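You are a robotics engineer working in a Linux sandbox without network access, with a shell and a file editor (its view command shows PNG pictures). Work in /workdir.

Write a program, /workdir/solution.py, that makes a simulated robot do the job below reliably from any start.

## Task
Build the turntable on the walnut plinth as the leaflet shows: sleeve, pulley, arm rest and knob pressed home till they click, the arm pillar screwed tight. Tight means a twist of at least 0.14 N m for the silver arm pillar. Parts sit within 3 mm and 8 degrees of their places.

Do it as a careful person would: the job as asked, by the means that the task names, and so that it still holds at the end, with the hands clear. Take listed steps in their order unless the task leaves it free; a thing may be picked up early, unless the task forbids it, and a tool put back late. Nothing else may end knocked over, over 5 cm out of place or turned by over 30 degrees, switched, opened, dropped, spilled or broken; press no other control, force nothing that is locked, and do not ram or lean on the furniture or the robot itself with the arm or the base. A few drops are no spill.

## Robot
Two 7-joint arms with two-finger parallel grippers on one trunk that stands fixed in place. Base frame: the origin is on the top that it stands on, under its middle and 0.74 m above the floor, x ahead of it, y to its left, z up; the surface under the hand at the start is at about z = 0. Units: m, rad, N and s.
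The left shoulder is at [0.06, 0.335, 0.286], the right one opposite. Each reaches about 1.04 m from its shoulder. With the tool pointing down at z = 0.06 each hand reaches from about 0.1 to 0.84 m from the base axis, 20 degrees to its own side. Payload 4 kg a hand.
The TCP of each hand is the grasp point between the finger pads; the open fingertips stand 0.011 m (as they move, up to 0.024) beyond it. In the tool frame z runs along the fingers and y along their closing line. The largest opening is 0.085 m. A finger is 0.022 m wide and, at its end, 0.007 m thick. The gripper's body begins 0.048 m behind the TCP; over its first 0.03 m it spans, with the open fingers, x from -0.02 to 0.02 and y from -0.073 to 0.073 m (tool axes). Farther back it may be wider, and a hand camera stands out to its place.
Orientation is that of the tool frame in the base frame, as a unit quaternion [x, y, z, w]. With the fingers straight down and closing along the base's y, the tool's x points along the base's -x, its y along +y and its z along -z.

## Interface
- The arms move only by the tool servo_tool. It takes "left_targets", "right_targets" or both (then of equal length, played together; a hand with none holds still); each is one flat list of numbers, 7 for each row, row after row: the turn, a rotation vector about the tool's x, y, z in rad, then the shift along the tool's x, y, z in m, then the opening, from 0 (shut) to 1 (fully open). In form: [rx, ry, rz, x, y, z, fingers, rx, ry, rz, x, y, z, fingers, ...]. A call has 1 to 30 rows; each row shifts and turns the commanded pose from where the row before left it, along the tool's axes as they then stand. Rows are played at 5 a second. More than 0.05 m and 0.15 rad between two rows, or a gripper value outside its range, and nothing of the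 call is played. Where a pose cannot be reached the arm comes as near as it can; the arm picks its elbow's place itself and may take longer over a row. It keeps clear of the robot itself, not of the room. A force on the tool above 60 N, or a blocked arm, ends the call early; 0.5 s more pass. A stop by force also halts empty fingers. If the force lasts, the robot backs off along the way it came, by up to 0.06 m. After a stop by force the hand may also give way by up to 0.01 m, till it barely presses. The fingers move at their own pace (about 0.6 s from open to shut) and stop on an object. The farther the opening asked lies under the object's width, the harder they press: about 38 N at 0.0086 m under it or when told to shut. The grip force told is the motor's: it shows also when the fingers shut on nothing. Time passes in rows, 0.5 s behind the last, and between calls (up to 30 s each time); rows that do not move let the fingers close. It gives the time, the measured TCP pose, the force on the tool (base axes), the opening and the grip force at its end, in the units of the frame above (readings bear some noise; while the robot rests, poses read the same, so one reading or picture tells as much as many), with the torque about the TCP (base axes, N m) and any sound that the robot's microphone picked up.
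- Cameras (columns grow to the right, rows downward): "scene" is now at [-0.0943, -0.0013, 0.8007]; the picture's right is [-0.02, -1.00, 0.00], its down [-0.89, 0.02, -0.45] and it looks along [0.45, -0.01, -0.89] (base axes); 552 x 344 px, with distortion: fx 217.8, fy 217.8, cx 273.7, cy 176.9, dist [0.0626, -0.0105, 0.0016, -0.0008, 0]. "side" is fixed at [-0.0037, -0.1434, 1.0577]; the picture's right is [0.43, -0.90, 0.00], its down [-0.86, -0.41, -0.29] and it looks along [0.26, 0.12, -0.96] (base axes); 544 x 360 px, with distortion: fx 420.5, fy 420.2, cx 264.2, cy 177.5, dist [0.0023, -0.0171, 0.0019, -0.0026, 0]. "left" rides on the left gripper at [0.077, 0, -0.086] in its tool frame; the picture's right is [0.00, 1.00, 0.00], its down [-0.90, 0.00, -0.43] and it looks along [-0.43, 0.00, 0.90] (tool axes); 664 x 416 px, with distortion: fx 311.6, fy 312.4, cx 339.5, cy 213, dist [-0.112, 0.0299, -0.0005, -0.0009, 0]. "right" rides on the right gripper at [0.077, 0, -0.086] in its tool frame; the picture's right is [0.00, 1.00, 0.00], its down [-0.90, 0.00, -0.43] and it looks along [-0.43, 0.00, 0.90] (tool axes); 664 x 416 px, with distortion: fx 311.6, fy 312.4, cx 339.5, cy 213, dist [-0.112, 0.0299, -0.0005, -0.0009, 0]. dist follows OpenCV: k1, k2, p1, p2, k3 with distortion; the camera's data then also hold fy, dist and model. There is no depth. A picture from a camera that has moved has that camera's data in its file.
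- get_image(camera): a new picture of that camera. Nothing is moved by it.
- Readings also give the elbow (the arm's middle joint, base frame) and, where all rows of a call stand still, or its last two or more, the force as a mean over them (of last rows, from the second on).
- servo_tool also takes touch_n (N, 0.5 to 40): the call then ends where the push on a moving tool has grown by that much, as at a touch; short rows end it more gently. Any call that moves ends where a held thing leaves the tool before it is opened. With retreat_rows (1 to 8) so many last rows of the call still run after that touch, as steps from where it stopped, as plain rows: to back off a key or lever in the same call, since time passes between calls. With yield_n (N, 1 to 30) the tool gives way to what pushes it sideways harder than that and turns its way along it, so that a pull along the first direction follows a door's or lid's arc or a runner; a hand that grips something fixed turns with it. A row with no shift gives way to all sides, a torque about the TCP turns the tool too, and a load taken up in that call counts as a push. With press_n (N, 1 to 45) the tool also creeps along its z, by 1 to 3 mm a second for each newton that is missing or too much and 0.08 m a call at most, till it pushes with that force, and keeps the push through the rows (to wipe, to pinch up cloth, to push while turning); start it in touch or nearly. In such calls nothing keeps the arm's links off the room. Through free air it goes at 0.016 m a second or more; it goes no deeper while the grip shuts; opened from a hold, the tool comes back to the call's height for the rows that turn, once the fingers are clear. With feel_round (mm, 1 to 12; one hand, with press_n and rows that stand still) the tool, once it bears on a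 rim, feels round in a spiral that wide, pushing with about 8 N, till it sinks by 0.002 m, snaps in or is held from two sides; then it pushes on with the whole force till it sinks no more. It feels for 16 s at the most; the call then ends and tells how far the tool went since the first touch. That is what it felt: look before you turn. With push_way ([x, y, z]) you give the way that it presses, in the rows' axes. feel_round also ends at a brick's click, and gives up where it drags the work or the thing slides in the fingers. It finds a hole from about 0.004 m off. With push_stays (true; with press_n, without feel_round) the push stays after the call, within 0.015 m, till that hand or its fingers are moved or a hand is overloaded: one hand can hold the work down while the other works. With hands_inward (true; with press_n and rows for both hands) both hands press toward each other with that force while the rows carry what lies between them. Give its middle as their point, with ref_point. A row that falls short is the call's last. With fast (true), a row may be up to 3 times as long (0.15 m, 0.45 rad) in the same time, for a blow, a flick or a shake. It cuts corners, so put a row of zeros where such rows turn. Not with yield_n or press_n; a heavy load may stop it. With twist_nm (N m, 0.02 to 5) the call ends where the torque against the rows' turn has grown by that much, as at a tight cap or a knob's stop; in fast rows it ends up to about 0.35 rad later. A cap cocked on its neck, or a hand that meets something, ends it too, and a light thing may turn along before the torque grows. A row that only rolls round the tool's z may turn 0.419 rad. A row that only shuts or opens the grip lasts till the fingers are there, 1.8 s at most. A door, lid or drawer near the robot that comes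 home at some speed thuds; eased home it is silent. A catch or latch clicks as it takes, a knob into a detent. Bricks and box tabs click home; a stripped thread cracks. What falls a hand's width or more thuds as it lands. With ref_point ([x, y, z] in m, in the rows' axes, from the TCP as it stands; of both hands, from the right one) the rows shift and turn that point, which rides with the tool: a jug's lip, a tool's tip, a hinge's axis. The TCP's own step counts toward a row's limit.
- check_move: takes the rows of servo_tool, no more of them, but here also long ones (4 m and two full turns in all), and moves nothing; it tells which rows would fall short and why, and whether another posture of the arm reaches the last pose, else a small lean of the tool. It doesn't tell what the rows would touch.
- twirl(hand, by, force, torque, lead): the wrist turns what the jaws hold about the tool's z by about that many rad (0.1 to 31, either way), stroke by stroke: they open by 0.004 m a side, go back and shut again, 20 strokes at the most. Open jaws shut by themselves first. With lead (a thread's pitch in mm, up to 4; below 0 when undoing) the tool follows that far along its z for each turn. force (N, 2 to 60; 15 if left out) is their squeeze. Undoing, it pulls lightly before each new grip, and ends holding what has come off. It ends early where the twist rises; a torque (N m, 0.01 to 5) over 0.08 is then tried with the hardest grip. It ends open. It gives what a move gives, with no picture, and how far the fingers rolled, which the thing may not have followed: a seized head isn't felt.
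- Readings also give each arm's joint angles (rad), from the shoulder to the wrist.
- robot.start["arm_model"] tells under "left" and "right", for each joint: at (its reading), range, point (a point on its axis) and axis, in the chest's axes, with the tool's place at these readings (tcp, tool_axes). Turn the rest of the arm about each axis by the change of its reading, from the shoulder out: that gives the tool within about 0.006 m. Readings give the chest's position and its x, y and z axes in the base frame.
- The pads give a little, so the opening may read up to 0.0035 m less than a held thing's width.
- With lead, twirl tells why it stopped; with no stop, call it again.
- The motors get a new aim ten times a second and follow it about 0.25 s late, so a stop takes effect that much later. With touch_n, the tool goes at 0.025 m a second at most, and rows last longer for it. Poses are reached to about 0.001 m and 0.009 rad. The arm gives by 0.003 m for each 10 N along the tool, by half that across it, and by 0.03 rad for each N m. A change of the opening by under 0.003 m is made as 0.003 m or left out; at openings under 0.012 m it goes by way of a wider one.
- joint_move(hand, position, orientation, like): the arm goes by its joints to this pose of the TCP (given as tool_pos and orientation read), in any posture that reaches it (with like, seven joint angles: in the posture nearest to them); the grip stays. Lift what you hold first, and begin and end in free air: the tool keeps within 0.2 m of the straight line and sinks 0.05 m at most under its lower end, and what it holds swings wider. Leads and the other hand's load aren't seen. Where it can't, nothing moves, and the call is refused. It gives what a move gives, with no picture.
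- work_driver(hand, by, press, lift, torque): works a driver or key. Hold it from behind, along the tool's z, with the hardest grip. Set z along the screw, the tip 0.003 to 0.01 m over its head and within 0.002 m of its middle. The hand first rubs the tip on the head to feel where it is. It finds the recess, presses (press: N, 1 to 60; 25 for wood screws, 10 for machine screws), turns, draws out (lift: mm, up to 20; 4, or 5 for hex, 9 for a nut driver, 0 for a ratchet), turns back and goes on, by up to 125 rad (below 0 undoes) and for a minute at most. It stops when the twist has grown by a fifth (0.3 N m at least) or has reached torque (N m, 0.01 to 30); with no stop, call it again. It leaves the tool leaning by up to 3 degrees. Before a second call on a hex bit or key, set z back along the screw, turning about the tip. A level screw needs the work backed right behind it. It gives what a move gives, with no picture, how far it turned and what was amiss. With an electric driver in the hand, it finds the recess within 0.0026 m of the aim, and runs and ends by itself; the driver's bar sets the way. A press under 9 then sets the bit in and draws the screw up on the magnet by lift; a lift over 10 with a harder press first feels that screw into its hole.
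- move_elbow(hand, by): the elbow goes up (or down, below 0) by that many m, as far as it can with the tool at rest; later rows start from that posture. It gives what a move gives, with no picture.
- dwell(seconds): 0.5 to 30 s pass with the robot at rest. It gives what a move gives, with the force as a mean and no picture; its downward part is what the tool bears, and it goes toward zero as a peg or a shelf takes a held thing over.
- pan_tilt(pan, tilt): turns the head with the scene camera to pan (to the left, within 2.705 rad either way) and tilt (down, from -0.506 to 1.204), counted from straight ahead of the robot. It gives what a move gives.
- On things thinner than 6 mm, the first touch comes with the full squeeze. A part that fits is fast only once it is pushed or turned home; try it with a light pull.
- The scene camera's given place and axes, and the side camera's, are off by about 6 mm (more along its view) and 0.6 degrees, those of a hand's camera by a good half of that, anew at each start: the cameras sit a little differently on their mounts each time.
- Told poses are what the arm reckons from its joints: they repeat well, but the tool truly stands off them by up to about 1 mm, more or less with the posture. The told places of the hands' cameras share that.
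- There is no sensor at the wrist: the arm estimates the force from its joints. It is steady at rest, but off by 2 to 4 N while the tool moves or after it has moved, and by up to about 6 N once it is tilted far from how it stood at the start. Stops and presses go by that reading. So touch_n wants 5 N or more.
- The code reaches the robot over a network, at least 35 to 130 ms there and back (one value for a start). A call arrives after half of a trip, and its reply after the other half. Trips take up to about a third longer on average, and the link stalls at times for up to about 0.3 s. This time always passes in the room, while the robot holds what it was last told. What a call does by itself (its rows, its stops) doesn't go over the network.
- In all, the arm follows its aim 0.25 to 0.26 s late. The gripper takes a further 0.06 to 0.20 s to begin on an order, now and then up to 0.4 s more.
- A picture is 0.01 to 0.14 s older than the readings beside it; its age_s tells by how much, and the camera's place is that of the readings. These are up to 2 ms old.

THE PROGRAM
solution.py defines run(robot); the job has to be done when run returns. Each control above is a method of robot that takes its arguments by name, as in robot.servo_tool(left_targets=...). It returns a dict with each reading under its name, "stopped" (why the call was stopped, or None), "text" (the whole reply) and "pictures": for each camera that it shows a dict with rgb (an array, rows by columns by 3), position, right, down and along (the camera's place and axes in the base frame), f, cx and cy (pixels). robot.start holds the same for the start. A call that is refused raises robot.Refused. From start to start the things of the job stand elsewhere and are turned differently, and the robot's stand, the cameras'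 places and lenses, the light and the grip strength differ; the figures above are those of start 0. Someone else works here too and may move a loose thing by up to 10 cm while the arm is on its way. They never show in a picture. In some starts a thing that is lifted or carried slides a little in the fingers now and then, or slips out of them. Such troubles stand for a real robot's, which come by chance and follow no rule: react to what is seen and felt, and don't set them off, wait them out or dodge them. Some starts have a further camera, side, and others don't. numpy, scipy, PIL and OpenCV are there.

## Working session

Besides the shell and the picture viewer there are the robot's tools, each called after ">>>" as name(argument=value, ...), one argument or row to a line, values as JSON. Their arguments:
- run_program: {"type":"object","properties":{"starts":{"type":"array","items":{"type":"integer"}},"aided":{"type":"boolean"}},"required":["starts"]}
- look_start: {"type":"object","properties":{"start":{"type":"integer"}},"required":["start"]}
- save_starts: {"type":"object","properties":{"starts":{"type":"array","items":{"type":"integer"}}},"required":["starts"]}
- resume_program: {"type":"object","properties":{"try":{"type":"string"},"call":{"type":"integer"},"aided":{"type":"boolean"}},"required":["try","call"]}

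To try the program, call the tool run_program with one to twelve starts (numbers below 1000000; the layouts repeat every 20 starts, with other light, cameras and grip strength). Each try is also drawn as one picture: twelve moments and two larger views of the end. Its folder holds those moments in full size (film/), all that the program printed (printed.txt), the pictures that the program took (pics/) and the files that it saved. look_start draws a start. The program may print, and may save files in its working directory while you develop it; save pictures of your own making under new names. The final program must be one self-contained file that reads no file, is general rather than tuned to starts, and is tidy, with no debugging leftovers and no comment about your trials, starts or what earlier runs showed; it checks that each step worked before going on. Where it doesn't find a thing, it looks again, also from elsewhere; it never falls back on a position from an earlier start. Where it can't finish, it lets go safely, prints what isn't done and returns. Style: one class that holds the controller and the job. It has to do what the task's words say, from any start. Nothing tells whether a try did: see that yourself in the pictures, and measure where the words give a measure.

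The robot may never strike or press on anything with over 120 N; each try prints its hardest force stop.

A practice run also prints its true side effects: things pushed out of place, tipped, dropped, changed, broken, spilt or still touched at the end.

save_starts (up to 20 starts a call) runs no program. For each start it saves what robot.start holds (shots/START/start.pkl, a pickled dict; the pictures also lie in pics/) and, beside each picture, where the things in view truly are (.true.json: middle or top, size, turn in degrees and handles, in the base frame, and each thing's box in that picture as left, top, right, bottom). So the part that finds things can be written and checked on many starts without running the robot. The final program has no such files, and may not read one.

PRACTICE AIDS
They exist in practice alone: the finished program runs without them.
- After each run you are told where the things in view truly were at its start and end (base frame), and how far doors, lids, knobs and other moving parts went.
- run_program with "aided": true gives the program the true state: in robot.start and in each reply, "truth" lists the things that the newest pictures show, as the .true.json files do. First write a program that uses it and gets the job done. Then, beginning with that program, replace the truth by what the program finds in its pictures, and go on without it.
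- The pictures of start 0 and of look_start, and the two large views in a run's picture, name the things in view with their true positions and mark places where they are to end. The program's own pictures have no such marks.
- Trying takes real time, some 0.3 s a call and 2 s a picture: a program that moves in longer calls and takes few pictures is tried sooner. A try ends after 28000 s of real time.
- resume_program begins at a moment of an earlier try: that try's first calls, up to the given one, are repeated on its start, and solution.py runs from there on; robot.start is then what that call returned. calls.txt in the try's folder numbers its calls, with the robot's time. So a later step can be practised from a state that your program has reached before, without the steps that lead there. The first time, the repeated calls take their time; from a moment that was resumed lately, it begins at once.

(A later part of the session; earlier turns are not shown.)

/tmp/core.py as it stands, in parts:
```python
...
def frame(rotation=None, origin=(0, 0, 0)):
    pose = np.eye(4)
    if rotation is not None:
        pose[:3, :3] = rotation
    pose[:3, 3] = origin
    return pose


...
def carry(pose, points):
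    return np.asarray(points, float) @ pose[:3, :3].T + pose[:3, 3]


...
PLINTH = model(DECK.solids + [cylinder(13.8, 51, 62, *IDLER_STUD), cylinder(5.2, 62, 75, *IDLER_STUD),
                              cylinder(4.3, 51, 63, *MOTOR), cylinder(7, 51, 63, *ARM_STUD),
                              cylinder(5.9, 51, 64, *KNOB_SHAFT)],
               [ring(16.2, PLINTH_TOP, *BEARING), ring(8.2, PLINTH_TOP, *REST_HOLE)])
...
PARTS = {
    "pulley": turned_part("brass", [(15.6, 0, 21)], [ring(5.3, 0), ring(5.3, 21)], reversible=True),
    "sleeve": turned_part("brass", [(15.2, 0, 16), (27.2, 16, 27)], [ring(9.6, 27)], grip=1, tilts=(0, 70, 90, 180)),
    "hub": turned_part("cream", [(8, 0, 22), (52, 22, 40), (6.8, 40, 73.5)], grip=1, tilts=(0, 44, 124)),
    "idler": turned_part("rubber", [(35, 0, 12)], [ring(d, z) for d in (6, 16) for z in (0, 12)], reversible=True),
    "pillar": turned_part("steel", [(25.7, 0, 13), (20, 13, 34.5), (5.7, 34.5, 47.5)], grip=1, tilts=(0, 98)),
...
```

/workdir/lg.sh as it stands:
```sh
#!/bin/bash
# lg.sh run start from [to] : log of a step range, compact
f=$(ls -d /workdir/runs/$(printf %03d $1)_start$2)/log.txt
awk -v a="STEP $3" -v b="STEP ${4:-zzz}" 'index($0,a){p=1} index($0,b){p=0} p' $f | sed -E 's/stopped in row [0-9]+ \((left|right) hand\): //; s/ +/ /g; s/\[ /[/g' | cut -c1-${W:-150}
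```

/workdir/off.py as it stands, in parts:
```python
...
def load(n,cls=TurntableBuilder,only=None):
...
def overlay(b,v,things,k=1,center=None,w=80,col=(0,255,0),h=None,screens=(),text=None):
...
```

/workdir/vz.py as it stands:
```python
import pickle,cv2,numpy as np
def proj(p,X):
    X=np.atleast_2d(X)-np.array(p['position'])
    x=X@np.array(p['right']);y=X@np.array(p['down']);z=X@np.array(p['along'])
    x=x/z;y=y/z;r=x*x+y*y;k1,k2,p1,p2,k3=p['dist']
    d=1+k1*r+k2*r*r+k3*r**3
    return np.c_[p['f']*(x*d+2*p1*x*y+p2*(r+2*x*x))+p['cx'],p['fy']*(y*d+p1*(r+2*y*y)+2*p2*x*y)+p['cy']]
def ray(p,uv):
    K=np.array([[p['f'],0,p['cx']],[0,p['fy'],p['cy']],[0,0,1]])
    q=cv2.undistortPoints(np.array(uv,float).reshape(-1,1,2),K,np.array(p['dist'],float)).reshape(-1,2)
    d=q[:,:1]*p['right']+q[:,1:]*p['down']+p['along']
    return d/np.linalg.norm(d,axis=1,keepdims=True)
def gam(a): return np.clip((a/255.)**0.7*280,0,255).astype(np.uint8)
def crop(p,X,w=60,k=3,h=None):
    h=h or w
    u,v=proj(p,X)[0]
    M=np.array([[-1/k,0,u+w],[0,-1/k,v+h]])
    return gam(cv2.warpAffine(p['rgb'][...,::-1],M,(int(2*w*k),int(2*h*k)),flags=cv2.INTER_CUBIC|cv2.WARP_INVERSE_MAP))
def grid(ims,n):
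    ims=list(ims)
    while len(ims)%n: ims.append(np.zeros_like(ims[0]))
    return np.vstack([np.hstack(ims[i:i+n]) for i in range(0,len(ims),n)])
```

View /workdir/runs/029_start76/film.png

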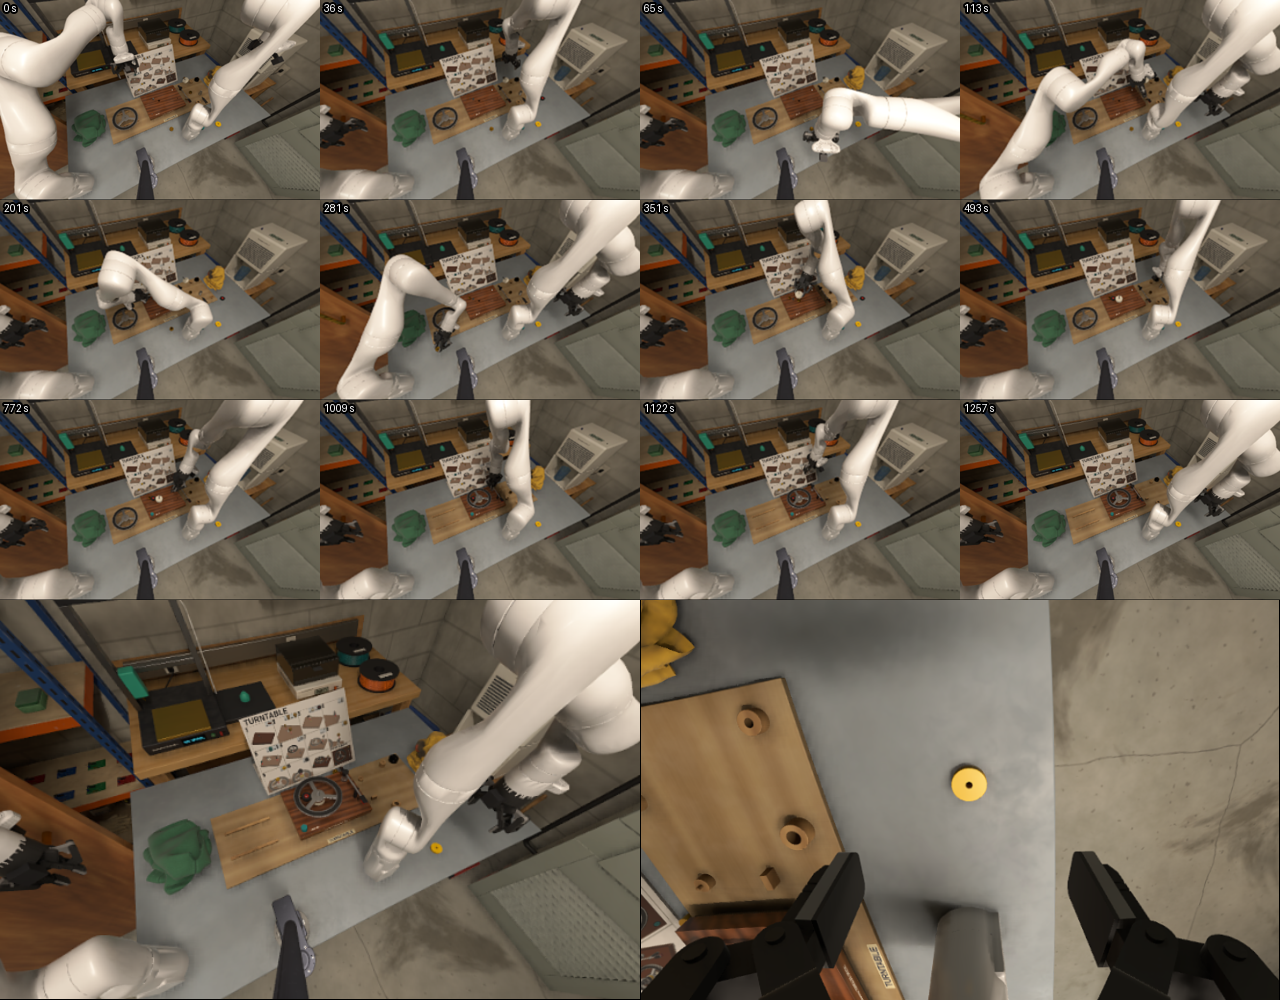

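```bash
cd /workdir; W=170 ./lg.sh 29 76 tonearm counterweight | grep -v unwind | head -40; cat show.py; cat > t30.py <<'E'
from off import *
b,V=load((29,76),only=lambda i,s:i in (110,111,124,125,126,133,141))
ims=[]
for i in (111,124,125,133):
    v=V[i]
    ims.append(overlay(b,v,[(PARTS['tonearm'],b.where['tonearm'])] if i!=124 else [],1,text=str(i)))
cv2.imwrite('v/a.png',grid(ims,2))
for i in (111,124,125,133): print(i,V[i].truth['tonearm'],V[i].truth['counterweight'])
E
python3 t30.py
```

```text
[537 951s v104] == STEP tonearm
[550 972s v108] inspect tonearm 0.43 err[-0.3 -0.1 -0.6] tilt0/0
[552 976s v108] plan tonearm 3 r2.4/0>-0 [-56. 0. 16.2] 40
[553 976s v109] there tonearm True 0.51 
[558 982s v109] gripped r [57.7 -195.3 20.8] F [-1.3, 0.9, -0.5] w 0.0242 
[562 984s v110] drift [0.7 0.3 1.1] 0.66
[566 994s v111] side view True
[566 994s v111] drift [1.3 0.5 0.8] 0.64
[569 1004s v111] inhand [-0.2 0.2 -0.3] [-0.1 0.2 0.3] 0.24 err[-0.5 0. -0.5] tilt0/0
[571 1008s v111] lower21.3/6 r [57.8 -111.7 85. ] F [-2.4, 0.8, -1.7] w 0.0242 touch
[576 1012s v112] drift [0.5 0.3 0.3] 0.76
[576 1012s v112] there tonearm True 0.62 
[576 1012s v112] verify tonearm [58. -112.3 85.3] err[-0.2 -0.4 0.1] tilt0/0
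[576 1012s v112] == DONE tonearm tonearm [2.23 -111.89 97. ] z[85. 109.] tilt0 yaw-90.0
# show.py RUN START part:id ... (centre on truth of part; 'h' = in hand)
from off import *
import sys
ims=[]; r=None
for a in sys.argv[1:]:
    if '/' in a: r=tuple(map(int,a.split('/'))); d=pickle.load(open(rundir(r)+'/dump.pkl','rb')); b,_=load(r,only=lambda i,s:False); continue
    n,ids=a.split(':')
    for i in map(int,ids.split(',')):
        v=SimpleNamespace(**d['shots'][i]); c=carry(v.tool,(0,0,0.025)) if n=='h' else np.array(v.truth[n]['centre'])
        far=np.linalg.norm(b.camera(v)[:3,3]-c); w=(0.045 if n in('h','rest','hub') else 0.12 if n in ('tonearm','platter') else 0.028)*312/far
        im=overlay(b,v,[],150/w,c,w,text=f"{r[1]}:{i} {v.tag[:14]}"); ims.append(cv2.resize(im,(300,300)))
cv2.imwrite('v/a.png',grid(ims,min(5,len(ims))))
111 {'name': 'tonearm', 'centre': [0.349, -0.382, 0.097], 'size': [0.024, 0.192, 0.024], 'yaw': -90.0, 'tilt': 0, 'foot_top_z': [0.085, 0.109]} {'name': 'brass counterweight', 'centre': [0.344, -0.526, 0.015], 'size': [0.026, 0.025, 0.012], 'yaw': -148.0, 'tilt': 0, 'foot_top_z': [0.009, 0.021]}
124 {'name': 'tonearm', 'centre': [0.349, -0.382, 0.097], 'size': [0.024, 0.192, 0.024], 'yaw': -90.0, 'tilt': 0, 'foot_top_z': [0.085, 0.109]} {'name': 'brass counterweight', 'centre': [0.49, -0.4, 0.006], 'size': [0.026, 0.025, 0.012], 'yaw': 117.0, 'tilt': 180, 'foot_top_z': [0.0, 0.012]}
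125 {'name': 'tonearm', 'centre': [0.349, -0.382, 0.097], 'size': [0.024, 0.192, 0.024], 'yaw': -90.0, 'tilt': 0, 'foot_top_z': [0.085, 0.109]} {'name': 'brass counterweight', 'centre': [0.49, -0.4, 0.006], 'size': [0.026, 0.025, 0.012], 'yaw': 117.0, 'tilt': 180, 'foot_top_z': [0.0, 0.012]}
133 {'name': 'tonearm', 'centre': [0.349, -0.382, 0.097], 'size': [0.024, 0.192, 0.024], 'yaw': -90.0, 'tilt': 0, 'foot_top_z': [0.085, 0.109]} {'name': 'brass counterweight', 'centre': [0.49, -0.4, 0.006], 'size': [0.026, 0.025, 0.012], 'yaw': 117.0, 'tilt': 180, 'foot_top_z': [0.0, 0.012]}
```

View /workdir/v/a.png

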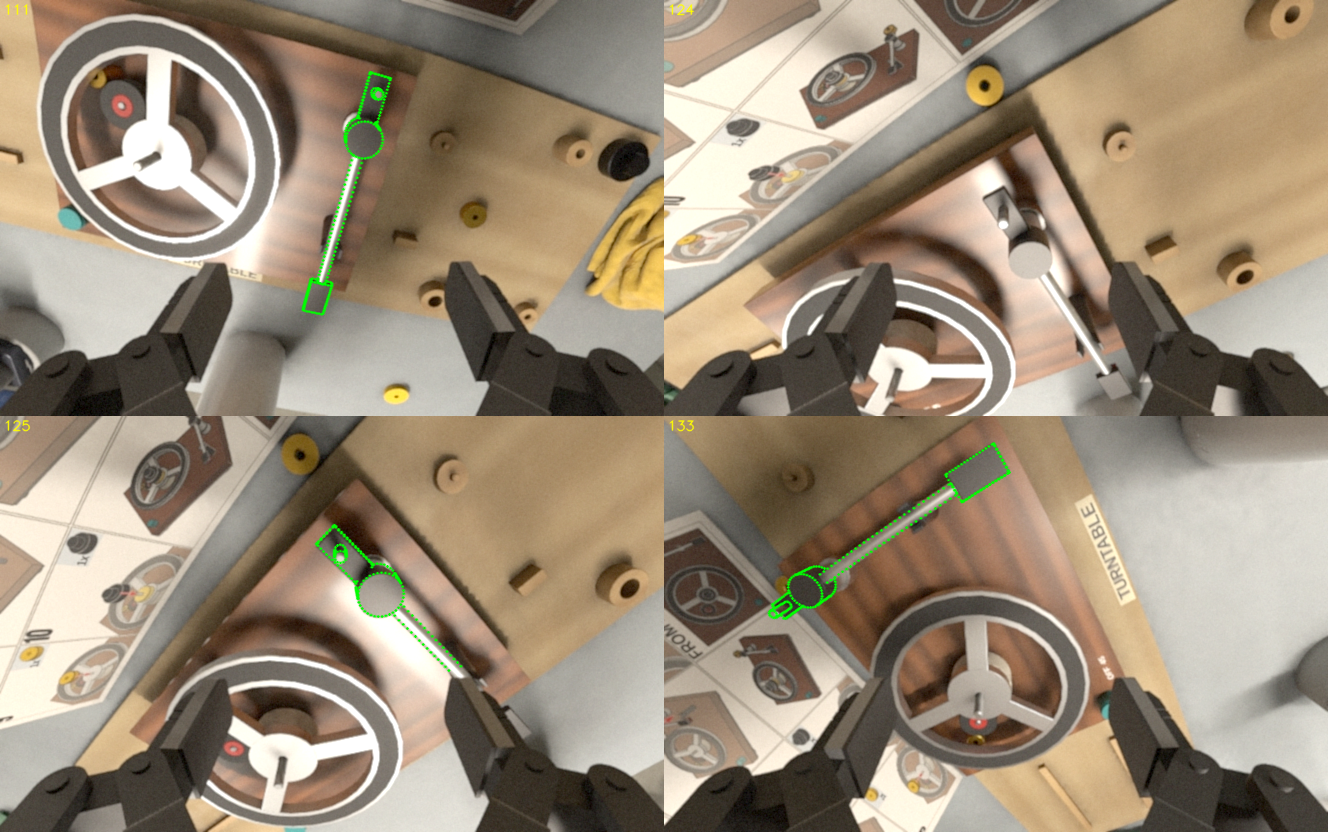

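```bash
cd /workdir; F="grep -v unwind"; echo 76; W=190 ./lg.sh 29 76 pillar knob | $F | head -22;  W=190 ./lg.sh 29 76 rest platter | $F | head -44; echo 90;  W=190 ./lg.sh 29 90 idler knob | $F | grep -v short | head -44
```

```text
76
[246 399s v51] == STEP pillar
[252 406s v53] inspect pillar 0.98 err[-0. -0. -0.2] tilt0/0
[254 411s v53] plan pillar 3 r2.3/0>-0 [0. -0. 18.7] 36
[255 411s v54] there pillar False -0.1 err[-47.5 39.5 -0.2] tilt0/0
[255 411s v54] REPORT Setback: the pillar is no longer where it was.
[262 420s v56] plinth [-0.07 0.21 0. ] plinth [0.05 0.24 42. ] z[9. 75.] tilt0 yaw-90.0
[262 420s v56] search ['pillar']
[272 434s v59] survey right 3
[272 434s v59] finds pillar 3 0.68/1 0.22/335 0.13/361
[272 434s v59] stock missing []
[278 448s v61] inspect pillar 0.69 err[0.1 0.3 -0.2] tilt0/0
[280 453s v61] plan pillar 3 r2.3/0>-0 [0. -0. 18.7] 36
[281 453s v62] there pillar True 0.99 
[286 458s v62] gripped r [10. -366. 9.] F [-2.2, 3.5, -1.1] w 0.0199 
[287 460s v62] NOTE servo_tool the held thing left the tool
[287 460s v62] REPORT Setback: the pillar slipped out of the fingers.
[294 468s v64] plinth [0.31 0. 0. ] plinth [-0.27 0.24 42. ] z[9. 75.] tilt0 yaw-90.0
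[294 468s v64] search ['pillar']
[304 479s v67] survey right 3
[304 479s v67] finds pillar 3 0.67/1 0.21/173 0.00/198
[304 479s v67] stock missing []
[310 493s v69] there rest False 0.2 err[-1. 0.4 -0.3] tilt90/90
[362 687s v77] == STEP rest
[368 696s v79] inspect rest 0.67 err[-0.3 0.5 -0.3] tilt90/90
[370 702s v79] plan rest 3 r7.9/45>-45 [-1.8 0. 29.1] 32
[371 702s v80] there rest True 0.78 
[375 707s v80] gripped r [-83. -312.8 16.8] F [-1.0, 1.1, 1.3] w 0.016 
[380 717s v81] drift [-0.5 -0.9 -0.1] 0.76
[383 723s v82] side view True
[383 723s v82] drift [-0.6 0.7 -0.2] 0.84
[385 729s v82] inhand [7.4 -0.6 1.9] [2.3 9. -1.3] 0.51 err[-0.6 2.2 2.5] tilt9/1
[388 730s v83] drift [-0.7 -0.3 0. ] 0.82
[388 730s v83] inhand [-0.1 0.3 -0. ] [-0.8 -0.2 0.9] 0.58 err[-0.1 2.1 2.4] tilt0/9
[390 732s v83] lower12.1/6 r [-30.6 -112.3 53.5] F [-2.0, 1.6, -1.3] w 0.016 touch
[391 733s v83] lower11.1/8 r [-30.5 -112.4 53.5] F [-2.1, 1.7, -0.7] w 0.016 touch
[392 751s v83] servo_tool r [-31.3 -111.9 49.5] F [-1.4, 0.1, 4.8] w 0.0156 the right tool went since the first touch: [-0.0017, 0.0008, -0.0041]
[393 752s v83] lower7.1/8 r [-31.8 -110.3 48.1] F [-3.3, 0.5, 0.4] w 0.0156 touch
[394 753s v83] lower5.7/10 r [-32.8 -110.3 47.6] F [-2.9, 1.4, 1.2] w 0.0156 touch
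[395 754s v83] lower5.2/12 r [-32.8 -110. 47.2] F [-2.9, 1.9, 0.9] w 0.0156 touch
[395 754s v83] REPORT Setback: the rest does not go in.
[402 760s v85] plinth [0.37 -0.89 0. ] plinth [-0.64 1.13 42. ] z[9. 75.] tilt0 yaw-90.0
[405 765s v86] drift [-0.4 1.7 -0.2] 0.72
[405 765s v86] side view False
[405 765s v86] REPORT Setback: the rest does not sit in the fingers as it should.
[412 772s v88] plinth [-0.99 1.01 0. ] plinth [0.35 0.11 42. ] z[9. 75.] tilt0 yaw-90.0
[415 779s v88] lower34.0/5 r [-82.5 -313.1 23.8] F [-2.1, 0.8, 1.5] w 0.0156 touch
[416 780s v88] lower7.9/7 r [-82.4 -313. 23.6] F [-2.2, 0.2, 0.4] w 0.0156 touch
[418 782s v88] put r [-135. -314. 92.] F [-2.7, 2.4, -0.5] w 0.0265 
[424 790s v90] inspect rest 0.76 err[-0.9 0.9 -0.3] tilt90/90
[424 790s v90] plan rest 0 None None None
[426 795s v90] plan rest 8 r8.7/10>10 [-11.6 -0. 22.9] 32
[427 795s v91] there rest True 0.7 
[432 801s v91] gripped r [-81.4 -308.6 16.7] F [-1.8, 1.4, 0.1] w 0.016 
[436 812s v91] lower32.5/5 r [-193.9 428.7 7.4] F [-0.9, 0.9, 1.7] w 0.0156 touch
[438 814s v91] put r [-194.2 412.7 77.2] F [-1.3, 3.3, -1.0] w 0.0215 
[444 820s v93] inspect rest 0.92 err[-0.4 -0.5 -0.3] tilt90/90
[449 838s v93] plan rest 3 l5.6/45>-45 [2.8 0. 24.5] 32
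[450 838s v94] there rest True 1.12 
[455 843s v94] gripped l [-194.7 429.7 7.8] F [0.0, -2.0, 1.6] w 0.016 
[459 850s v95] drift [0.3 -0.1 -0.1] 0.89
[459 850s v95] inhand [0.9 0.1 0.4] [2.2 1.4 -1.3] 0.39 err[-0. 0.5 1.1] tilt2/4
[463 854s v95] lower13.7/6 l [-29.9 -113.1 52.2] F [-0.8, 0.2, -0.1] w 0.0156 touch
[464 856s v95] lower9.9/8 l [-29.4 -113.3 52.3] F [-0.3, -0.8, -1.1] w 0.0156 touch
[465 863s v95] servo_tool l [-28.5 -110.4 41.1] F [-0.5, -1.3, 0.5] w 0.0156 the left tool went since the first touch: [0.0012, 0.0032, -0.0111] | it sank and bears again, or is held from tw
[466 864s v95] lower-1.2/8 l [-28.5 -110.5 41.2] F [-0.4, -1.5, -1.3] w 0.0156 
[472 876s v95] plan rest 2 r2.6/1>-0 [0. -0. 46.6] 34
90
[253 384s v51] == STEP idler
[253 384s v51] search ['counterweight']
[260 393s v53] survey left 2
[263 400s v53] survey right 0
[263 400s v53] there tonearm False 0.09 err[1.2 -0.4 0.4] tilt1/0
[263 400s v53] finds counterweight 2 1.39/1
[263 400s v53] stock missing []
[269 409s v55] inspect idler 1.34 err[0.6 -0.5 0. ] tilt0/0
[271 412s v55] plan idler 6 r3.2/0>-0 [-0. 0. 19.2] 51
[272 412s v56] there idler True 1.35 
[277 418s v56] gripped r [20.3 -360.7 9. ] F [0.0, -0.7, -0.8] w 0.036 
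[281 423s v57] drift [0.1 -0.2 0.7] 0.83
[281 423s v57] inhand [-0.3 0.4 0.1] [0. 0.5 0. ] 0.56 err[1.7 0.4 0.5] tilt1/1
[284 427s v57] lower22.6/6 r [34.6 62.8 73.1] F [-1.3, -0.4, -0.2] w 0.036 touch
[285 428s v57] lower15.3/8 r [34.7 62.8 73.2] F [-1.1, -0.6, 0.1] w 0.036 touch
[286 429s v57] lower15.4/8 r [34.6 62.9 73. ] F [-0.7, -0.7, 0.5] w 0.036 touch
[287 431s v57] lower15.2/10 r [34.6 62.9 73. ] F [-0.8, -0.6, 0.6] w 0.036 touch
[288 432s v57] lower15.2/12 r [34.5 62.9 72.9] F [-1.1, -0.9, 0.9] w 0.036 touch
[288 432s v57] REPORT Setback: the idler does not go in.
[295 440s v59] plinth [-0.22 -0.07 0. ] plinth [-1.13 0.31 42. ] z[9. 75.] tilt0 yaw-90.0
[298 445s v60] drift [-0.2 0.3 0.4] 0.79
[306 450s v60] side view False
[306 450s v60] inhand [-0. 0. 0.] [-0. 0.1 0. ] 0.4 err[0.8 -0.5 -0.1] tilt0/0
[310 459s v60] lower21.6/6 r [34.8 63.7 72.8] F [-2.7, -1.1, 0.0] w 0.036 touch
[311 460s v60] lower15.4/8 r [34.8 63.6 72.7] F [-2.7, -1.2, 0.0] w 0.036 touch
[312 462s v60] lower15.3/8 r [34.8 63.5 72.3] F [-2.4, -0.8, -0.7] w 0.036 touch
[313 464s v60] lower14.9/10 r [34.6 63.2 61.7] F [-2.0, -1.1, 0.9] w 0.036 touch
[318 468s v61] drift [-0.1 0.1 0.2] 0.87
[318 468s v61] there idler True 1.24 
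[318 468s v61] verify idler [35. 63.6 61.9] err[1.4 0.2 -0.1] tilt0/0
[318 468s v61] == DONE idler idler [33.63 63.45 68. ] z[62. 74.] tilt0 yaw147.0
[318 468s v61] == STEP pillar
[324 476s v63] there tonearm False 0.08 err[1.2 -0.4 0.4] tilt1/0
[324 476s v63] inspect pillar 1.11 err[0.5 -0.3 -0.2] tilt0/0
[329 491s v63] plan pillar 6 l2.7/0>-0 [0. -0. 15.2] 36
[330 491s v64] there pillar True 0.57 
[335 497s v64] gripped l [-46.5 -319.6 9. ] F [0.5, -1.2, 2.5] w 0.02 
[338 499s v64] NOTE servo_tool the held thing left the tool
[338 499s v64] REPORT Setback: the pillar slipped out of the fingers.
[345 507s v66] plinth [-0.27 0.87 0. ] plinth [-0.85 -0.56 42. ] z[9. 75.] tilt0 yaw-90.0
[345 507s v66] search ['pillar']
[355 518s v69] survey left 3
[362 532s v70] survey right 1
[362 532s v70] there counterweight False 0.18 err[0.6 0.3 0. ] tilt0/0
```

```bash
cd /workdir; cat > t30.py <<'E'
from off import *
b,V=load((29,76),only=lambda i,s:i in (122,123))
v=V[123]
print(v.tag, v.tool, v.truth['counterweight'], v.truth['tonearm'])
c=carry(v.tool,(0,0,0.025))
cw=frame(None,np.array(v.truth['counterweight']['centre'])-(0,0,0.006))
ims=[overlay(b,v,[],1), overlay(b,v,[(PARTS['tonearm'],b.where['tonearm']),(PLINTH,b.plinth),(PARTS['platter'],b.where['platter'])],1),
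 overlay(b,v,[],4,c,83,h=52), overlay(b,v,[(PARTS['tonearm'],b.where['tonearm']),(PARTS['counterweight'],cw,(0,0,255))],4,c,83,h=52)]
cv2.imwrite('v/a.png',grid(ims,2))
E
python3 t30.py
```

```text
lineup  [[ 1.    0.   -0.    0.43]
 [ 0.   -1.   -0.01 -0.38]
 [-0.    0.01 -1.    0.16]
 [ 0.    0.    0.    1.  ]] {'name': 'brass counterweight', 'centre': [0.436, -0.382, 0.141], 'size': [0.026, 0.025, 0.012], 'yaw': -110.0, 'tilt': 1, 'foot_top_z': [0.135, 0.147]} {'name': 'tonearm', 'centre': [0.349, -0.382, 0.097], 'size': [0.024, 0.192, 0.024], 'yaw': -90.0, 'tilt': 0, 'foot_top_z': [0.085, 0.109]}
```

View /workdir/v/a.png

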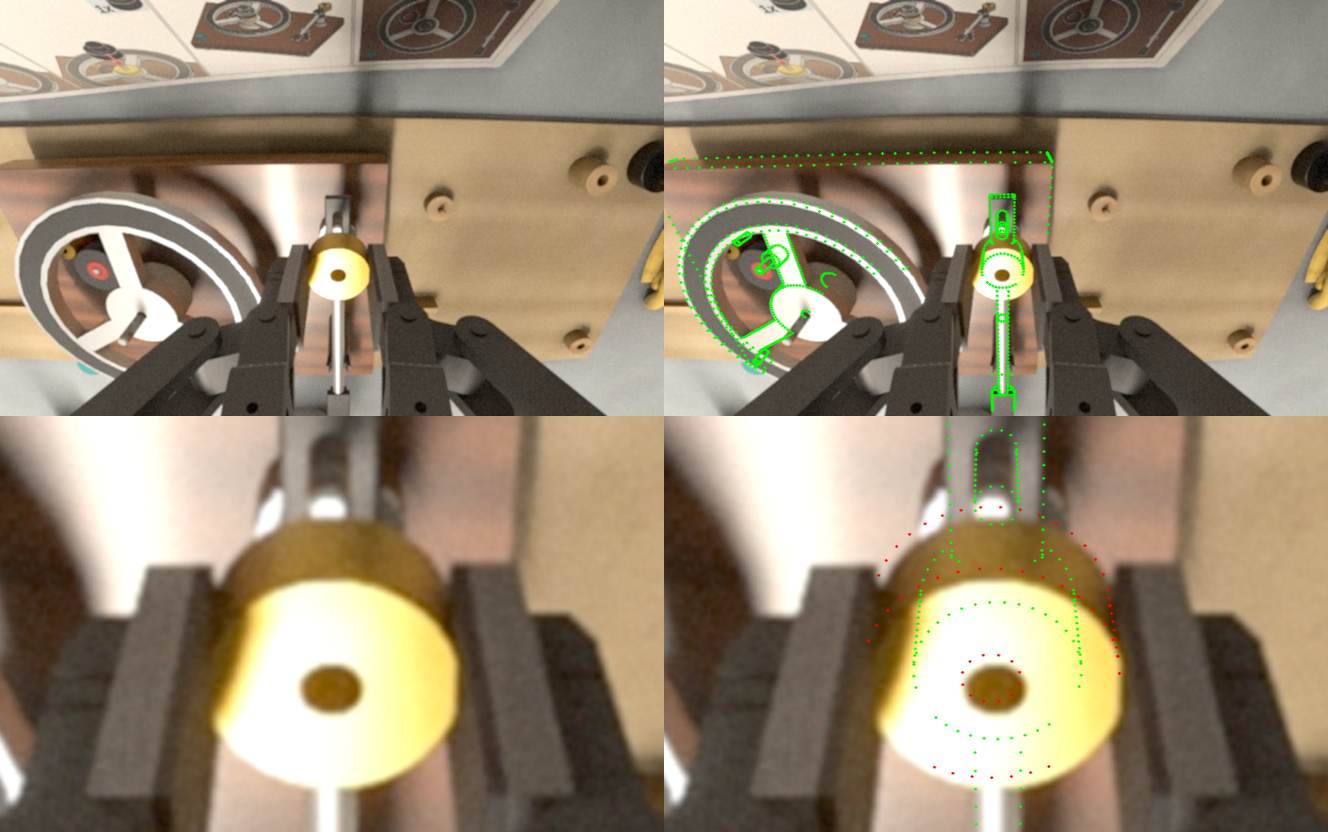

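```bash
cd /workdir; cat drop.py; cat emu.py | head -70; grep -n "def holds" -A48 src/b_models.py; grep -n "^STEPS" -B3 -A16 src/b_models.py
```

```text
from emu import *
import cv2
def hem(b): return carry(b.board@frame(None,(0.035,-0.528,0)),np.c_[np.array(SHIRT_HEM)*0.95*MM,np.zeros(12)])[:,:2].astype(np.float32)
def sample_drop(b,n,rng):
    part=PARTS[n]; c0=b.middle(n); H=hem(b); keep=b.clutter; b.clutter=[]; S=b.obstacles([n])+MAST+b.column('left')+b.column('right'); b.clutter=keep
    while True:
        c=c0+np.r_[rng.normal(0,0.05,2),0]; R=turn(rng.uniform(0,7)*EZ)@turn(rng.choice(part.tilts)*EY)@turn(rng.uniform(0,7)*EZ*(n=='rest')*0)
        p=frame(R,c-R@part.middle); pts=carry(p,skin(n)); g=b.ground(pts)
        if np.ptp(g)>0: continue
        p=shifted(p,EZ*(g[0]-pts[:,2].min())); pts=carry(p,skin(n))
        if distance(S,pts).min()>-0.0002 and max(cv2.pointPolygonTest(H,(float(x),float(y)),True) for x,y,_ in pts[::9])<0: return p
def case(k,n,seed):
    b=setup(k); rng=np.random.default_rng([k,seed,list(STEPS).index(n)]); p=sample_drop(b,n,rng)
    for m in list(STEPS)[:list(STEPS).index(n)]: b.where[m]=b.seat(m); b.fitted.append(m)
    b.where[n]=p; return b
def near(b,n):
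    pts=carry(b.where[n],skin(n)); G=dict(shirt=b.clutter,deck=placed(DECK.solids,b.plinth),collar=placed(BOARD.solids[1:],b.board),leaf=placed(LEAFLET.solids+LEAFLET_STAND,b.leaflet),robot=MAST+b.column('left')+b.column('right'),**{m:placed(PARTS[m].solids,q) for m,q in b.where.items() if m!=n})
    if pts[:,2].min()<0.005: G['board']=placed(BOARD.solids[:1],b.board)
    return ' '.join(f"{m[:5]}{distance(s,pts).min()*1e3:.0f}" for m,s in G.items() if distance(s,pts).min()<0.025)
if __name__=='__main__':
  bad=tot=0
  for k in range(int(sys.argv[1]),20,2):
    for n in SMALL_PARTS:
        seed=int(sys.argv[2]); b=case(k,n,seed); p=b.where[n]; info=near(b,n); tot+=1
        try: b.persist(b.fit,n)
        except Setback as t: bad+=1; print(k,n,f"t{tilt(p):.0f}",(carry(inverse(b.board),p[:3,3])*1e3).round()[:2],info,'|',b.note[:50],flush=True)
  print('bad',bad,'of',tot)
# kinematic emulator: whole job with perfect vision and contact, to find planning failures
from off import *
import sys, copy
ALL=pickle.load(open('all.pkl','rb'))
class Emu(TurntableBuilder):
    log=[]
    def call(s,control,**a):
        r=dict(text='',stopped=None)
        if control=='servo_tool':
            for h in HANDS:
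                if h+'_targets' in a:
                    P=s.P[h]; rows=np.reshape(a[h+'_targets'],(-1,7)); s.T+=0.2*len(rows)+0.6
                    for w in rows:
                        P=P@frame(turn(w[:3]),w[3:6]); s.W[h]=max(w[6]*OPEN,s.width[h])
                        if s.postures(h,P[None])[1][0]<-0.0: s.bad+=1
                    s.P[h]=P
        return r
    def pose(s,h): return s.P[h] if hasattr(s,'P') else super().pose(h)
    def joints(s,h): return s.postures(h,s.P[h][None])[0][0]
    def opening(s,h): return s.W[h]
    def shortfall(s,h,poses): return None
    def look(s,h): s.looks+=1; return SimpleNamespace(hand=h,tool=s.pose(h),opening=s.opening(h),lens=s.lens[h])
    def refine(s,thing,pose,*a,**k): return pose,1.0
    def likeness(s,*a,**k): return 1.0
    def drift(s,*a,**k): return np.eye(4),1.0
    def recognise(s,n,*a,**k): return s.where[n],1.0
    def refit(s,n,V): return s.where[n],1.0
    def study_load(s,*a,**k): pass
    def check_plinth(s): pass
    def audit(s,*a): pass
    def search(s,*a):
        for n in STEPS:
            if n not in s.where and not s.carrier(): s.where[n]=s.last_seen[n]
    def grip(s,n,plan,by_fork=False):
        s.note+=f" {plan.hand[0]}{-plan.merit:.1f}"
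        h=plan.hand; s.look(h); s.go(h,[plan.pick]); s.width[h]=plan.width-0.001; s.set_jaws(h,0)
        s.load[h]=SimpleNamespace(name=n,width=plan.width,pose=inverse(s.pose(h))@plan.start,tries=0); s.forget(n)
    def let_go(s,h,rise=0.05): s.width[h]=0; super().let_go(h,rise)
    def put_down(s,h,drops):
        d=s.carry_to(h,drops,0.03); s.go(h,[d]); n=s.load[h].name; s.let_go(h); s.note+=f' put{tilt(s.where[n]):.0f}'
    def insert(s,h,home,short=0): s.go(h,[home@inverse(s.load[h].pose)])
    def press(s,h,most):
        if most>30: s.sounds='snap'
    def touch_top(s,n):
        s.lower=lambda *a:True
        return super().touch_top(n)[0],0.001
    def screw(s,h): s.where['pillar'],s.load[h]=s.seat('pillar'),None; s.width[h]=0; s.tight=True; s.set_jaws(h,0.028); s.rise(h,0.05)
    def report(s,t): s.note+=' !'+t.split(': ')[-1][:40]; s.errs+=1; s.hook(s,t)
    hook=staticmethod(lambda s,t:None)
    def close_ups(s,p,c,*a,**k):
        r=super().close_ups(p,c,*a,**k)
        if len(r)<c: s.note+=f' views{len(r)}'
        return r
def setup(k,seed=None):
    b,V=load(ALL[k]['run'],Emu,only=lambda i,s:False); b.where=dict(ALL[k]['where']); b.clutter=placed(SHIRT,b.board@frame(None,(0.037,-0.53,0)))
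    b.shirt=b.clutter
    for n in SMALL_PARTS:
        p=b.where[n]; pts=carry(p,PARTS[n].edges[:,:3]); b.where[n]=shifted(p,EZ*max(0,-pts[:,2].min()))
    t=ALL[k]['truth']['leaflet']; R=turn(np.radians(t['yaw']+90)*EZ); b.leaflet=frame(R,np.array(t['centre'])-R@(0.0965,0,0.133))
    b.P={h:frame(tool_turn(0.0),(0.40,y,0.29)) for h,y in (('left',.2),('right',-.2))}; b.aim=dict(b.P); b.W={h:OPEN for h in HANDS}; b.width={h:0 for h in HANDS}
    b.T=b.looks=b.bad=b.errs=0; b.calibrated=set(HANDS); b.fitted=[]; b.parked=set(); b.note=''
    return b
def go(k,verbose=True):
    b=setup(k); out=[]; t0=time.time()
    for n in STEPS:
        b.note=''; e=b.errs
        try: b.persist(b.fit,n)
        except Setback as t: out.append(f'FAIL {n}{b.note[:150]}'); break
        if b.errs>e or 'put' in b.note or 'views' in b.note: out.append(n+b.note[:150])
    print(k,f'T{b.T:.0f} looks{b.looks} bad{b.bad} cpu{time.time()-t0:.0f}','; '.join(out),flush=True)
249:def holds(name):
250-    """The ways to take a part."""
251-    part = PARTS[name]
252-    found = [hold for section in (part.sections if name in ("sleeve", "weight") else [part.grip])
253-             for hold in side_holds(name, section)]
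254-    return hold_set(found + (list(end_holds(name)) if name in ("pulley", "knob") else []), part.spins)
255-
256-
257-def top_holds(height, width, spins, leans=(0, 0.2, -0.2)):
258-    """Poses from above with the fingertips at a height on a part's axis: to take a fork or, shut, to press.
259-
260-    Fingers that lean press with their lower edge."""
261-    return hold_set([(tips_at(height * EZ, azimuth, lean, width) @ frame(None, 0.0105 * np.sign(lean) * (width == 0) * -EX),
262-                      width, lean, -5 * abs(lean)) for azimuth, lean in product((0, np.pi), leans)], spins)
263-
264-
265-def body_spheres(thing):
266-    """Points on a thing's edges, as spheres without size."""
267-    points = np.vstack([solid_edges(s)[::3, :3] for s in thing.solids])
268-    return np.c_[points, np.zeros(len(points))][::1 + len(points) // 150]
269-
270-
271-def clearance(solids, points, radii, most=0.03):
272-    """For each set of spheres, their gaps to the nearest solid, counted up to `most`."""
273-    gaps = np.zeros(points.shape[:2]) + most
274-    reach = (radii + most)[:, None]
275-    low, high = points.min(0) - reach, points.max(0) + reach
276-    for solid in solids:
277-        middle, extent = solid.pose[:3, 3], np.abs(solid.pose[:3, :3]) @ solid.half
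278-        near = np.nonzero(((middle + extent > low) & (middle - extent < high)).all(1))[0]
279-        if len(near):
280-            rows, columns = np.nonzero(points[:, near, 2] < middle[2] + extent[2] + reach[near, 0])
281-            columns = near[columns]
282-            close = (np.abs(points[rows, columns] - middle) < extent + reach[columns]).all(1)
283-            rows, columns = rows[close], columns[close]
284-            gaps[rows, columns] = np.minimum(gaps[rows, columns], distance([solid], points[rows, columns]) - radii[columns])
285-    return gaps
286-
287-
288-def carry_all(poses, points):
289-    return points @ poses[:, :3, :3].transpose(0, 2, 1) + poses[:, None, :3, 3]
290-
291-
292-def between(start, end, share):
293-    spin = turn_vector(start[:3, :3].T @ end[:3, :3])
294-    return frame(start[:3, :3] @ turn(spin * share), start[:3, 3] + (end[:3, 3] - start[:3, 3]) * share)
295-
296-
297-def apart(one, two):
87-
88-
89-# In the leaflet's order.
90:STEPS = dict([fitting("pulley", MOTOR, 51, 63, "click"), fitting("sleeve", BEARING, 35, 51, "click"),
91-              fitting("hub", BEARING, 40, 62, on="sleeve"), fitting("idler", IDLER_STUD, 62, 75),
92-              fitting("pillar", ARM_STUD, 51, 63, "thread"), fitting("knob", KNOB_SHAFT, 51, 64, "click"),
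93-              fitting("rest", REST_HOLE, 39.4, 51, "click"), fitting("platter", BEARING, 80, 113.5, on="hub"),
94-              fitting("tonearm", ARM_STUD, 85.5, 98.5, on="pillar"),
95-              fitting("counterweight", (ARM_STUD[0] + 29.2, ARM_STUD[1]), 92.5, 109, on="tonearm"),
96-              fitting("adapter", BEARING, 89.6, 113.5, on="platter"), fitting("weight", BEARING, 99.8, 113.5, on="adapter")])
97-
98-THREAD_PITCH, THREAD_LENGTH = 1.25, 0.005
99-# The wrist's reading of a twist is rough, so both lie well over the 0.14 N m that count as tight.
100-SNUG_TWIST, FULL_TWIST = 0.2, 0.3
101-
102-# The order of the search: the plainest parts come first, as they hide the others or look like them.
103-STAGES = (("adapter", "knob", "hub", "idler", "platter"), ("weight", "tonearm"), ("sleeve", "counterweight", "pulley"),
104-          ("rest", "pillar"))
105-GRID = 0.004
106-SMALL_PARTS = tuple(name for name, part in PARTS.items() if hasattr(part, "sections"))
```

```bash
cd /workdir; export OMP_NUM_THREADS=1 OPENBLAS_NUM_THREADS=1; sed -n 1,86p src/b_models.py | cut -c1-190; sed -n 195,248p src/b_models.py; grep -n "def ground" -A16 src/e_find.py
```

```text
# ---------------------------------------------------------------- the kit (mm)

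BOARD_TOP, PLINTH_TOP = 9, 51
# Places on the plinth, from the middle of its footprint: x away from the robot, y to the left.
BEARING, IDLER_STUD, MOTOR = (8, 27), (35, 63), (50.9, 84.2)
REST_HOLE, ARM_STUD, KNOB_SHAFT = (-30, -112), (58, -112), (-80, 120)

DECK = model([block((-105, 105), (-145, 145), (25, PLINTH_TOP))],
             [ring(16.2, PLINTH_TOP, *BEARING), ring(8.2, PLINTH_TOP, *REST_HOLE)])
PLINTH = model(DECK.solids + [cylinder(13.8, 51, 62, *IDLER_STUD), cylinder(5.2, 62, 75, *IDLER_STUD),
                              cylinder(4.3, 51, 63, *MOTOR), cylinder(7, 51, 63, *ARM_STUD),
                              cylinder(5.9, 51, 64, *KNOB_SHAFT)],
               [ring(16.2, PLINTH_TOP, *BEARING), ring(8.2, PLINTH_TOP, *REST_HOLE)])
# The project board with its collars, the tonearm's cradle and the platter's battens, about the plinth.
BOARD = model([block((-152, 128), (-420, 420), (0, BOARD_TOP)),
               cylinder(32, 9, 26, -110.5, -255), cylinder(26, 9, 33, 88, -320), cylinder(24, 9, 24, -110, -385),
               cylinder(20, 9, 21, 58, -195), block((-52, -42), (-207, -183), (9, 32)),
               block((-67, -57), (215, 385), (9, 17)), block((33, 43), (215, 385), (9, 17))])
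LEAFLET_LEAN = np.radians(30)
LEAFLET = model([block((-2, 0), (-210, 210), (4, 305), turn(LEAFLET_LEAN * EY))])
LEAFLET_STAND = [block((0, 193), (-210, 210), (0, 5)), block((45, 110), (-170, 170), (0, 80)),
                 block((110, 193), (-210, 210), (0, 190))]
# The crumpled shirt at the board's end: its heap, and its outline on the table.
SHIRT = [cylinder(178, 0, 35, -2, -8), block((-97, 48), (30, 80), (0, 25)), cylinder(100, 0, 35, 58, -50),
         cylinder(155, 35, 70, 0, -12), cylinder(125, 70, 128, 13, -10)]
SHIRT_HEM = [(-117, 19), (-107, 74), (-55, 94), (5, 97), (47, 76), (75, 34), (98, -6), (98, -61), (75, -99),
             (10, -108), (-35, -88), (-75, -36)]
# What stands round the table, about the plinth.
SURROUNDINGS = [block((430, 900), (-900, 900), (0, 450)), block((-200, 450), (-1100, -770), (0, 600)),
                block((-200, 450), (800, 1100), (0, 600)), block((-90, 160), (430, 685), (0, 110))]


def turned_part(material, sections, marks=(), extra=(), grip=0, tilts=(0, 90), reversible=False):
    """A part made of coaxial cylinders (diameter, low, high), with z up as it is to be fitted.

    grip: the section that the jaws take; tilts: how it comes to rest on a flat top, in degrees."""
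    part = model([cylinder(*s) for s in sections] + list(extra), marks, material=material, sections=sections,
                 grip=sections[grip], tilts=np.radians(tilts), reversible=reversible, keyed=bool(extra),
                 spins=np.arange(24) * np.pi / 12)
    part.coloured = part.solids
    part.middle = np.mean(max(sections, key=lambda s: s[0] ** 2 * (s[2] - s[1]))[1:]) * MM * EZ
    part.radius = np.linalg.norm(part.edges[:, :3] - part.middle, axis=1).max()
    return part


def platter_model():
    spokes = [turn(k * 2 * np.pi / 3 * EZ) for k in range(3)]
    rim = [block((68, 89.5), (-11.5, 11.5), (0, 9), turn(k * np.pi / 12 * EZ)) for k in range(24)]
    edges = [ring(d, 9.3, count=72) for d in (179.8, 174.2, 144.6, 136)] + [ring(7.2, 9), ring(52, 9)]
    edges += [stroke(r @ (27, y, 9), r @ (66, y, 9)) for r in spokes for y in (-8, 8)]
    solids = [cylinder(52, 0, 9)] + [block((24, 70), (-8, 8), (0, 9), r) for r in spokes] + rim
    return SimpleNamespace(solids=solids, edges=np.vstack(edges), material="dark", coloured=rim, grip=(52, 0, 9),
                           middle=0.0045 * EZ, radius=0.09, reversible=False, keyed=True, tilts=np.zeros(1),
                           spins=np.arange(3) * 2 * np.pi / 3)


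def tonearm_model():
    dark = [cylinder(23.6, 0, 19), block((-152, -120), (-8.7, 8.7), (11, 15.3)), block((-149.5, -130), (-7, 7), (1.3, 11)),
            block((11, 40), (-6.6, 6.6), (3, 7))]
    return model(dark + [rod(7, (-11, 0, 12), (-120, 0, 12)), cylinder(5.6, 7, 23.5, 29.2)], material="dark", coloured=dark,
                 grip=(23.6, 0, 19), middle=np.array([-0.056, 0, 0.012]), radius=0.097, reversible=False, keyed=True,
                 tilts=np.zeros(1), spins=np.zeros(1))


PARTS = {
    "pulley": turned_part("brass", [(15.6, 0, 21)], [ring(5.3, 0), ring(5.3, 21)], reversible=True),
    "sleeve": turned_part("brass", [(15.2, 0, 16), (27.2, 16, 27)], [ring(9.6, 27)], grip=1, tilts=(0, 70, 90, 180)),
    "hub": turned_part("cream", [(8, 0, 22), (52, 22, 40), (6.8, 40, 73.5)], grip=1, tilts=(0, 44, 124)),
    "idler": turned_part("rubber", [(35, 0, 12)], [ring(d, z) for d in (6, 16) for z in (0, 12)], reversible=True),
    "pillar": turned_part("steel", [(25.7, 0, 13), (20, 13, 34.5), (5.7, 34.5, 47.5)], grip=1, tilts=(0, 98)),
    "knob": turned_part("teal", [(23, 0, 18)], [ring(6.5, 0)], tilts=(0, 90, 180)),
    "rest": turned_part("dark", [(7.6, 0, 11.6), (15.5, 11.6, 51)], grip=1, tilts=(90,),
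                        extra=[placed([block((-4, 4), (-1.3, 1.3), (0, 10.6))], frame(turn(-0.16 * s * EX), (0, 0.0062 * s, 0.051)))[0]
                               for s in (-1, 1)]),
    "counterweight": turned_part("brass", [(25.4, 0, 12)], [ring(5.8, 0), ring(5.8, 12)], reversible=True),
    "adapter": turned_part("yellow", [(37.7, 0, 10)], [ring(7, 0), ring(7, 10)], reversible=True),
    "weight": turned_part("dark", [(41.5, 0, 15.6), (21.6, 15.6, 28)], [ring(7.5, 0)], tilts=(0, 90, 130, 180)),
    "platter": platter_model(),
    "tonearm": tonearm_model(),
}


def fitting(name, place, seat, entry, fastening=None, on=None):
    """Where a part goes: the heights of its foot when it is home and when it meets its pin or hole."""
    return name, SimpleNamespace(seat=np.array([*place, seat]) * MM, depth=(entry - seat) * MM, fastening=fastening, on=on)
        balls += [(x, s * (knuckle[0] + (outer[0] - knuckle[0]) * k), knuckle[1] + (outer[1] - knuckle[1]) * k, 12)
                  for x in (-8, 8) for k in (0, 0.33, 0.67, 1)]
        balls += [(0, s * 18, -72, 24), (60, s * 26, -152, 26)]
    balls += [(0, 0, -105, 42), (0, 0, -135, 42), (0, 0, -170, 42), (0, 0, -215, 44), (0, 0, -262, 48),
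              (0, 0, -310, 56), (-38, 0, -99, 21), (-38, 0, -112, 21), (83, 0, -101, 21), (55, 0, -115, 13)]
    return np.array(balls, float) * MM


def hold_set(found, spins):
    """Holds (the tool's pose in the part's frame, width, lean, merit), each to be tried at these spins."""
    return SimpleNamespace(**dict(zip(("tools", "widths", "leans", "merits"), map(np.array, zip(*found)))), spins=spins)


def tips_at(point, azimuth, lean, width):
    """The tool's pose with the middle between its fingertips at a point."""
    rotation = tool_turn(azimuth, lean)
    return frame(rotation, point - fingertip(width) * rotation[:, 2])


def side_holds(name, section):
    """The ways to take a part across one of its round sections."""
    part = PARTS[name]
    width, low, high = np.array(section) * MM
    middle, half = (low + high) / 2, (high - low) / 2
    if name == "platter":
        ways = product((0, np.pi), np.radians([0, 10, -10]), (0.0065, 0.008), (0.001, 0.0025))
    elif name == "tonearm":
        ways = product((0, np.pi), np.radians([0, 15, -15]), (0,), (0.004, 0.008))
    else:
        leans = np.radians([0, 15, 30, 38, 45, 52, 60, 70, 80, 90])
        ways = [(0, lean, ahead * np.sign(lean), middle + z * np.sign(np.cos(lean)))
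                for lean in np.unique(np.r_[leans, -leans, np.pi - leans, leans[1:] - np.pi].round(6))
                for ahead in ((0,) if abs(np.sin(lean)) < 0.3 else (-0.002, 0.001, 0.0035, 0.0055))
                for z in np.arange(-half - 0.002, half - 0.003, max(0.002, half / 3))]
    spheres = hand_spheres(width + 0.002)
    for azimuth, lean, ahead, z in ways:
        tool = tips_at(np.array([ahead, 0, z]), azimuth, lean, width)
        across, _, along = carry(inverse(tool), np.linspace(low, high, 41)[:, None] * EZ).T
        inset = np.minimum(0.011 - np.abs(across), fingertip(width) - along)
        contact = 2 * half * np.mean((inset > 0.001) & (along > fingertip(width) - 0.035))
        gap = (distance(part.solids, carry(tool, spheres[:, :3])) - spheres[:, 3]).min()
        if contact > 0.0045 and inset.max() > 0.0025 and gap > 0.0004:
            yield tool, width, lean, -0.008 / min(contact, 0.014) - 0.005 / min(inset.max(), 0.008) - (section != part.grip)


def end_holds(name):
    """The ways to take a short part that lies on its side by its two ends."""
    length = PARTS[name].sections[0][2] * MM
    for side, aside, ahead in product((1, -1), (0, 0.004, -0.004, 0.007, -0.007), (-0.0025, 0, 0.003, 0.0055)):
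        tool = frame(np.c_[side * EY, side * EZ, EX], (ahead - fingertip(length), aside, length / 2))
        yield tool, length, np.pi / 2, -2.4 - 60 * abs(aside) - 200 * max(0, 0.003 - ahead)


@lru_cache(None)
4:    def ground(self, points):
5-        """The height of the table, the board or the plinth under each point."""
6-        x, y = np.abs(carry(inverse(self.board), points) - BOARD.solids[0].pose[:3, 3]).T[:2]
7-        u, v = np.abs(carry(inverse(self.plinth), points)).T[:2]
8-        board, deck = BOARD.solids[0].half - MM, DECK.solids[0].half - MM
9-        return np.select([(u < deck[0]) & (v < deck[1]), (x < board[0]) & (y < board[1])], [PLINTH_TOP, BOARD_TOP]).T * MM
10-
11-    def window(self, view, material, centre, cell, half):
12-        """A view's edges and material round a point, square on to the line of sight, in cells of that size."""
13-        camera = self.camera(view)
14-        far = np.linalg.norm(centre - camera[:3, 3])
15-        sight = swing(EZ, (centre - camera[:3, 3]) / far)
16-        fine = int(np.clip(np.ceil(cell * view.lens.fx / far), 1, 5))
17-        size = (2 * half + 1) * fine
18-        grid = (np.mgrid[:size, :size][::-1].transpose(1, 2, 0) - (size - 1) / 2) * cell / fine
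19-        pixels = project(view.lens, carry(inverse(camera), centre + grid @ sight[:, :2].T))
20-        field = edge_field(sample(view.image, pixels))
```

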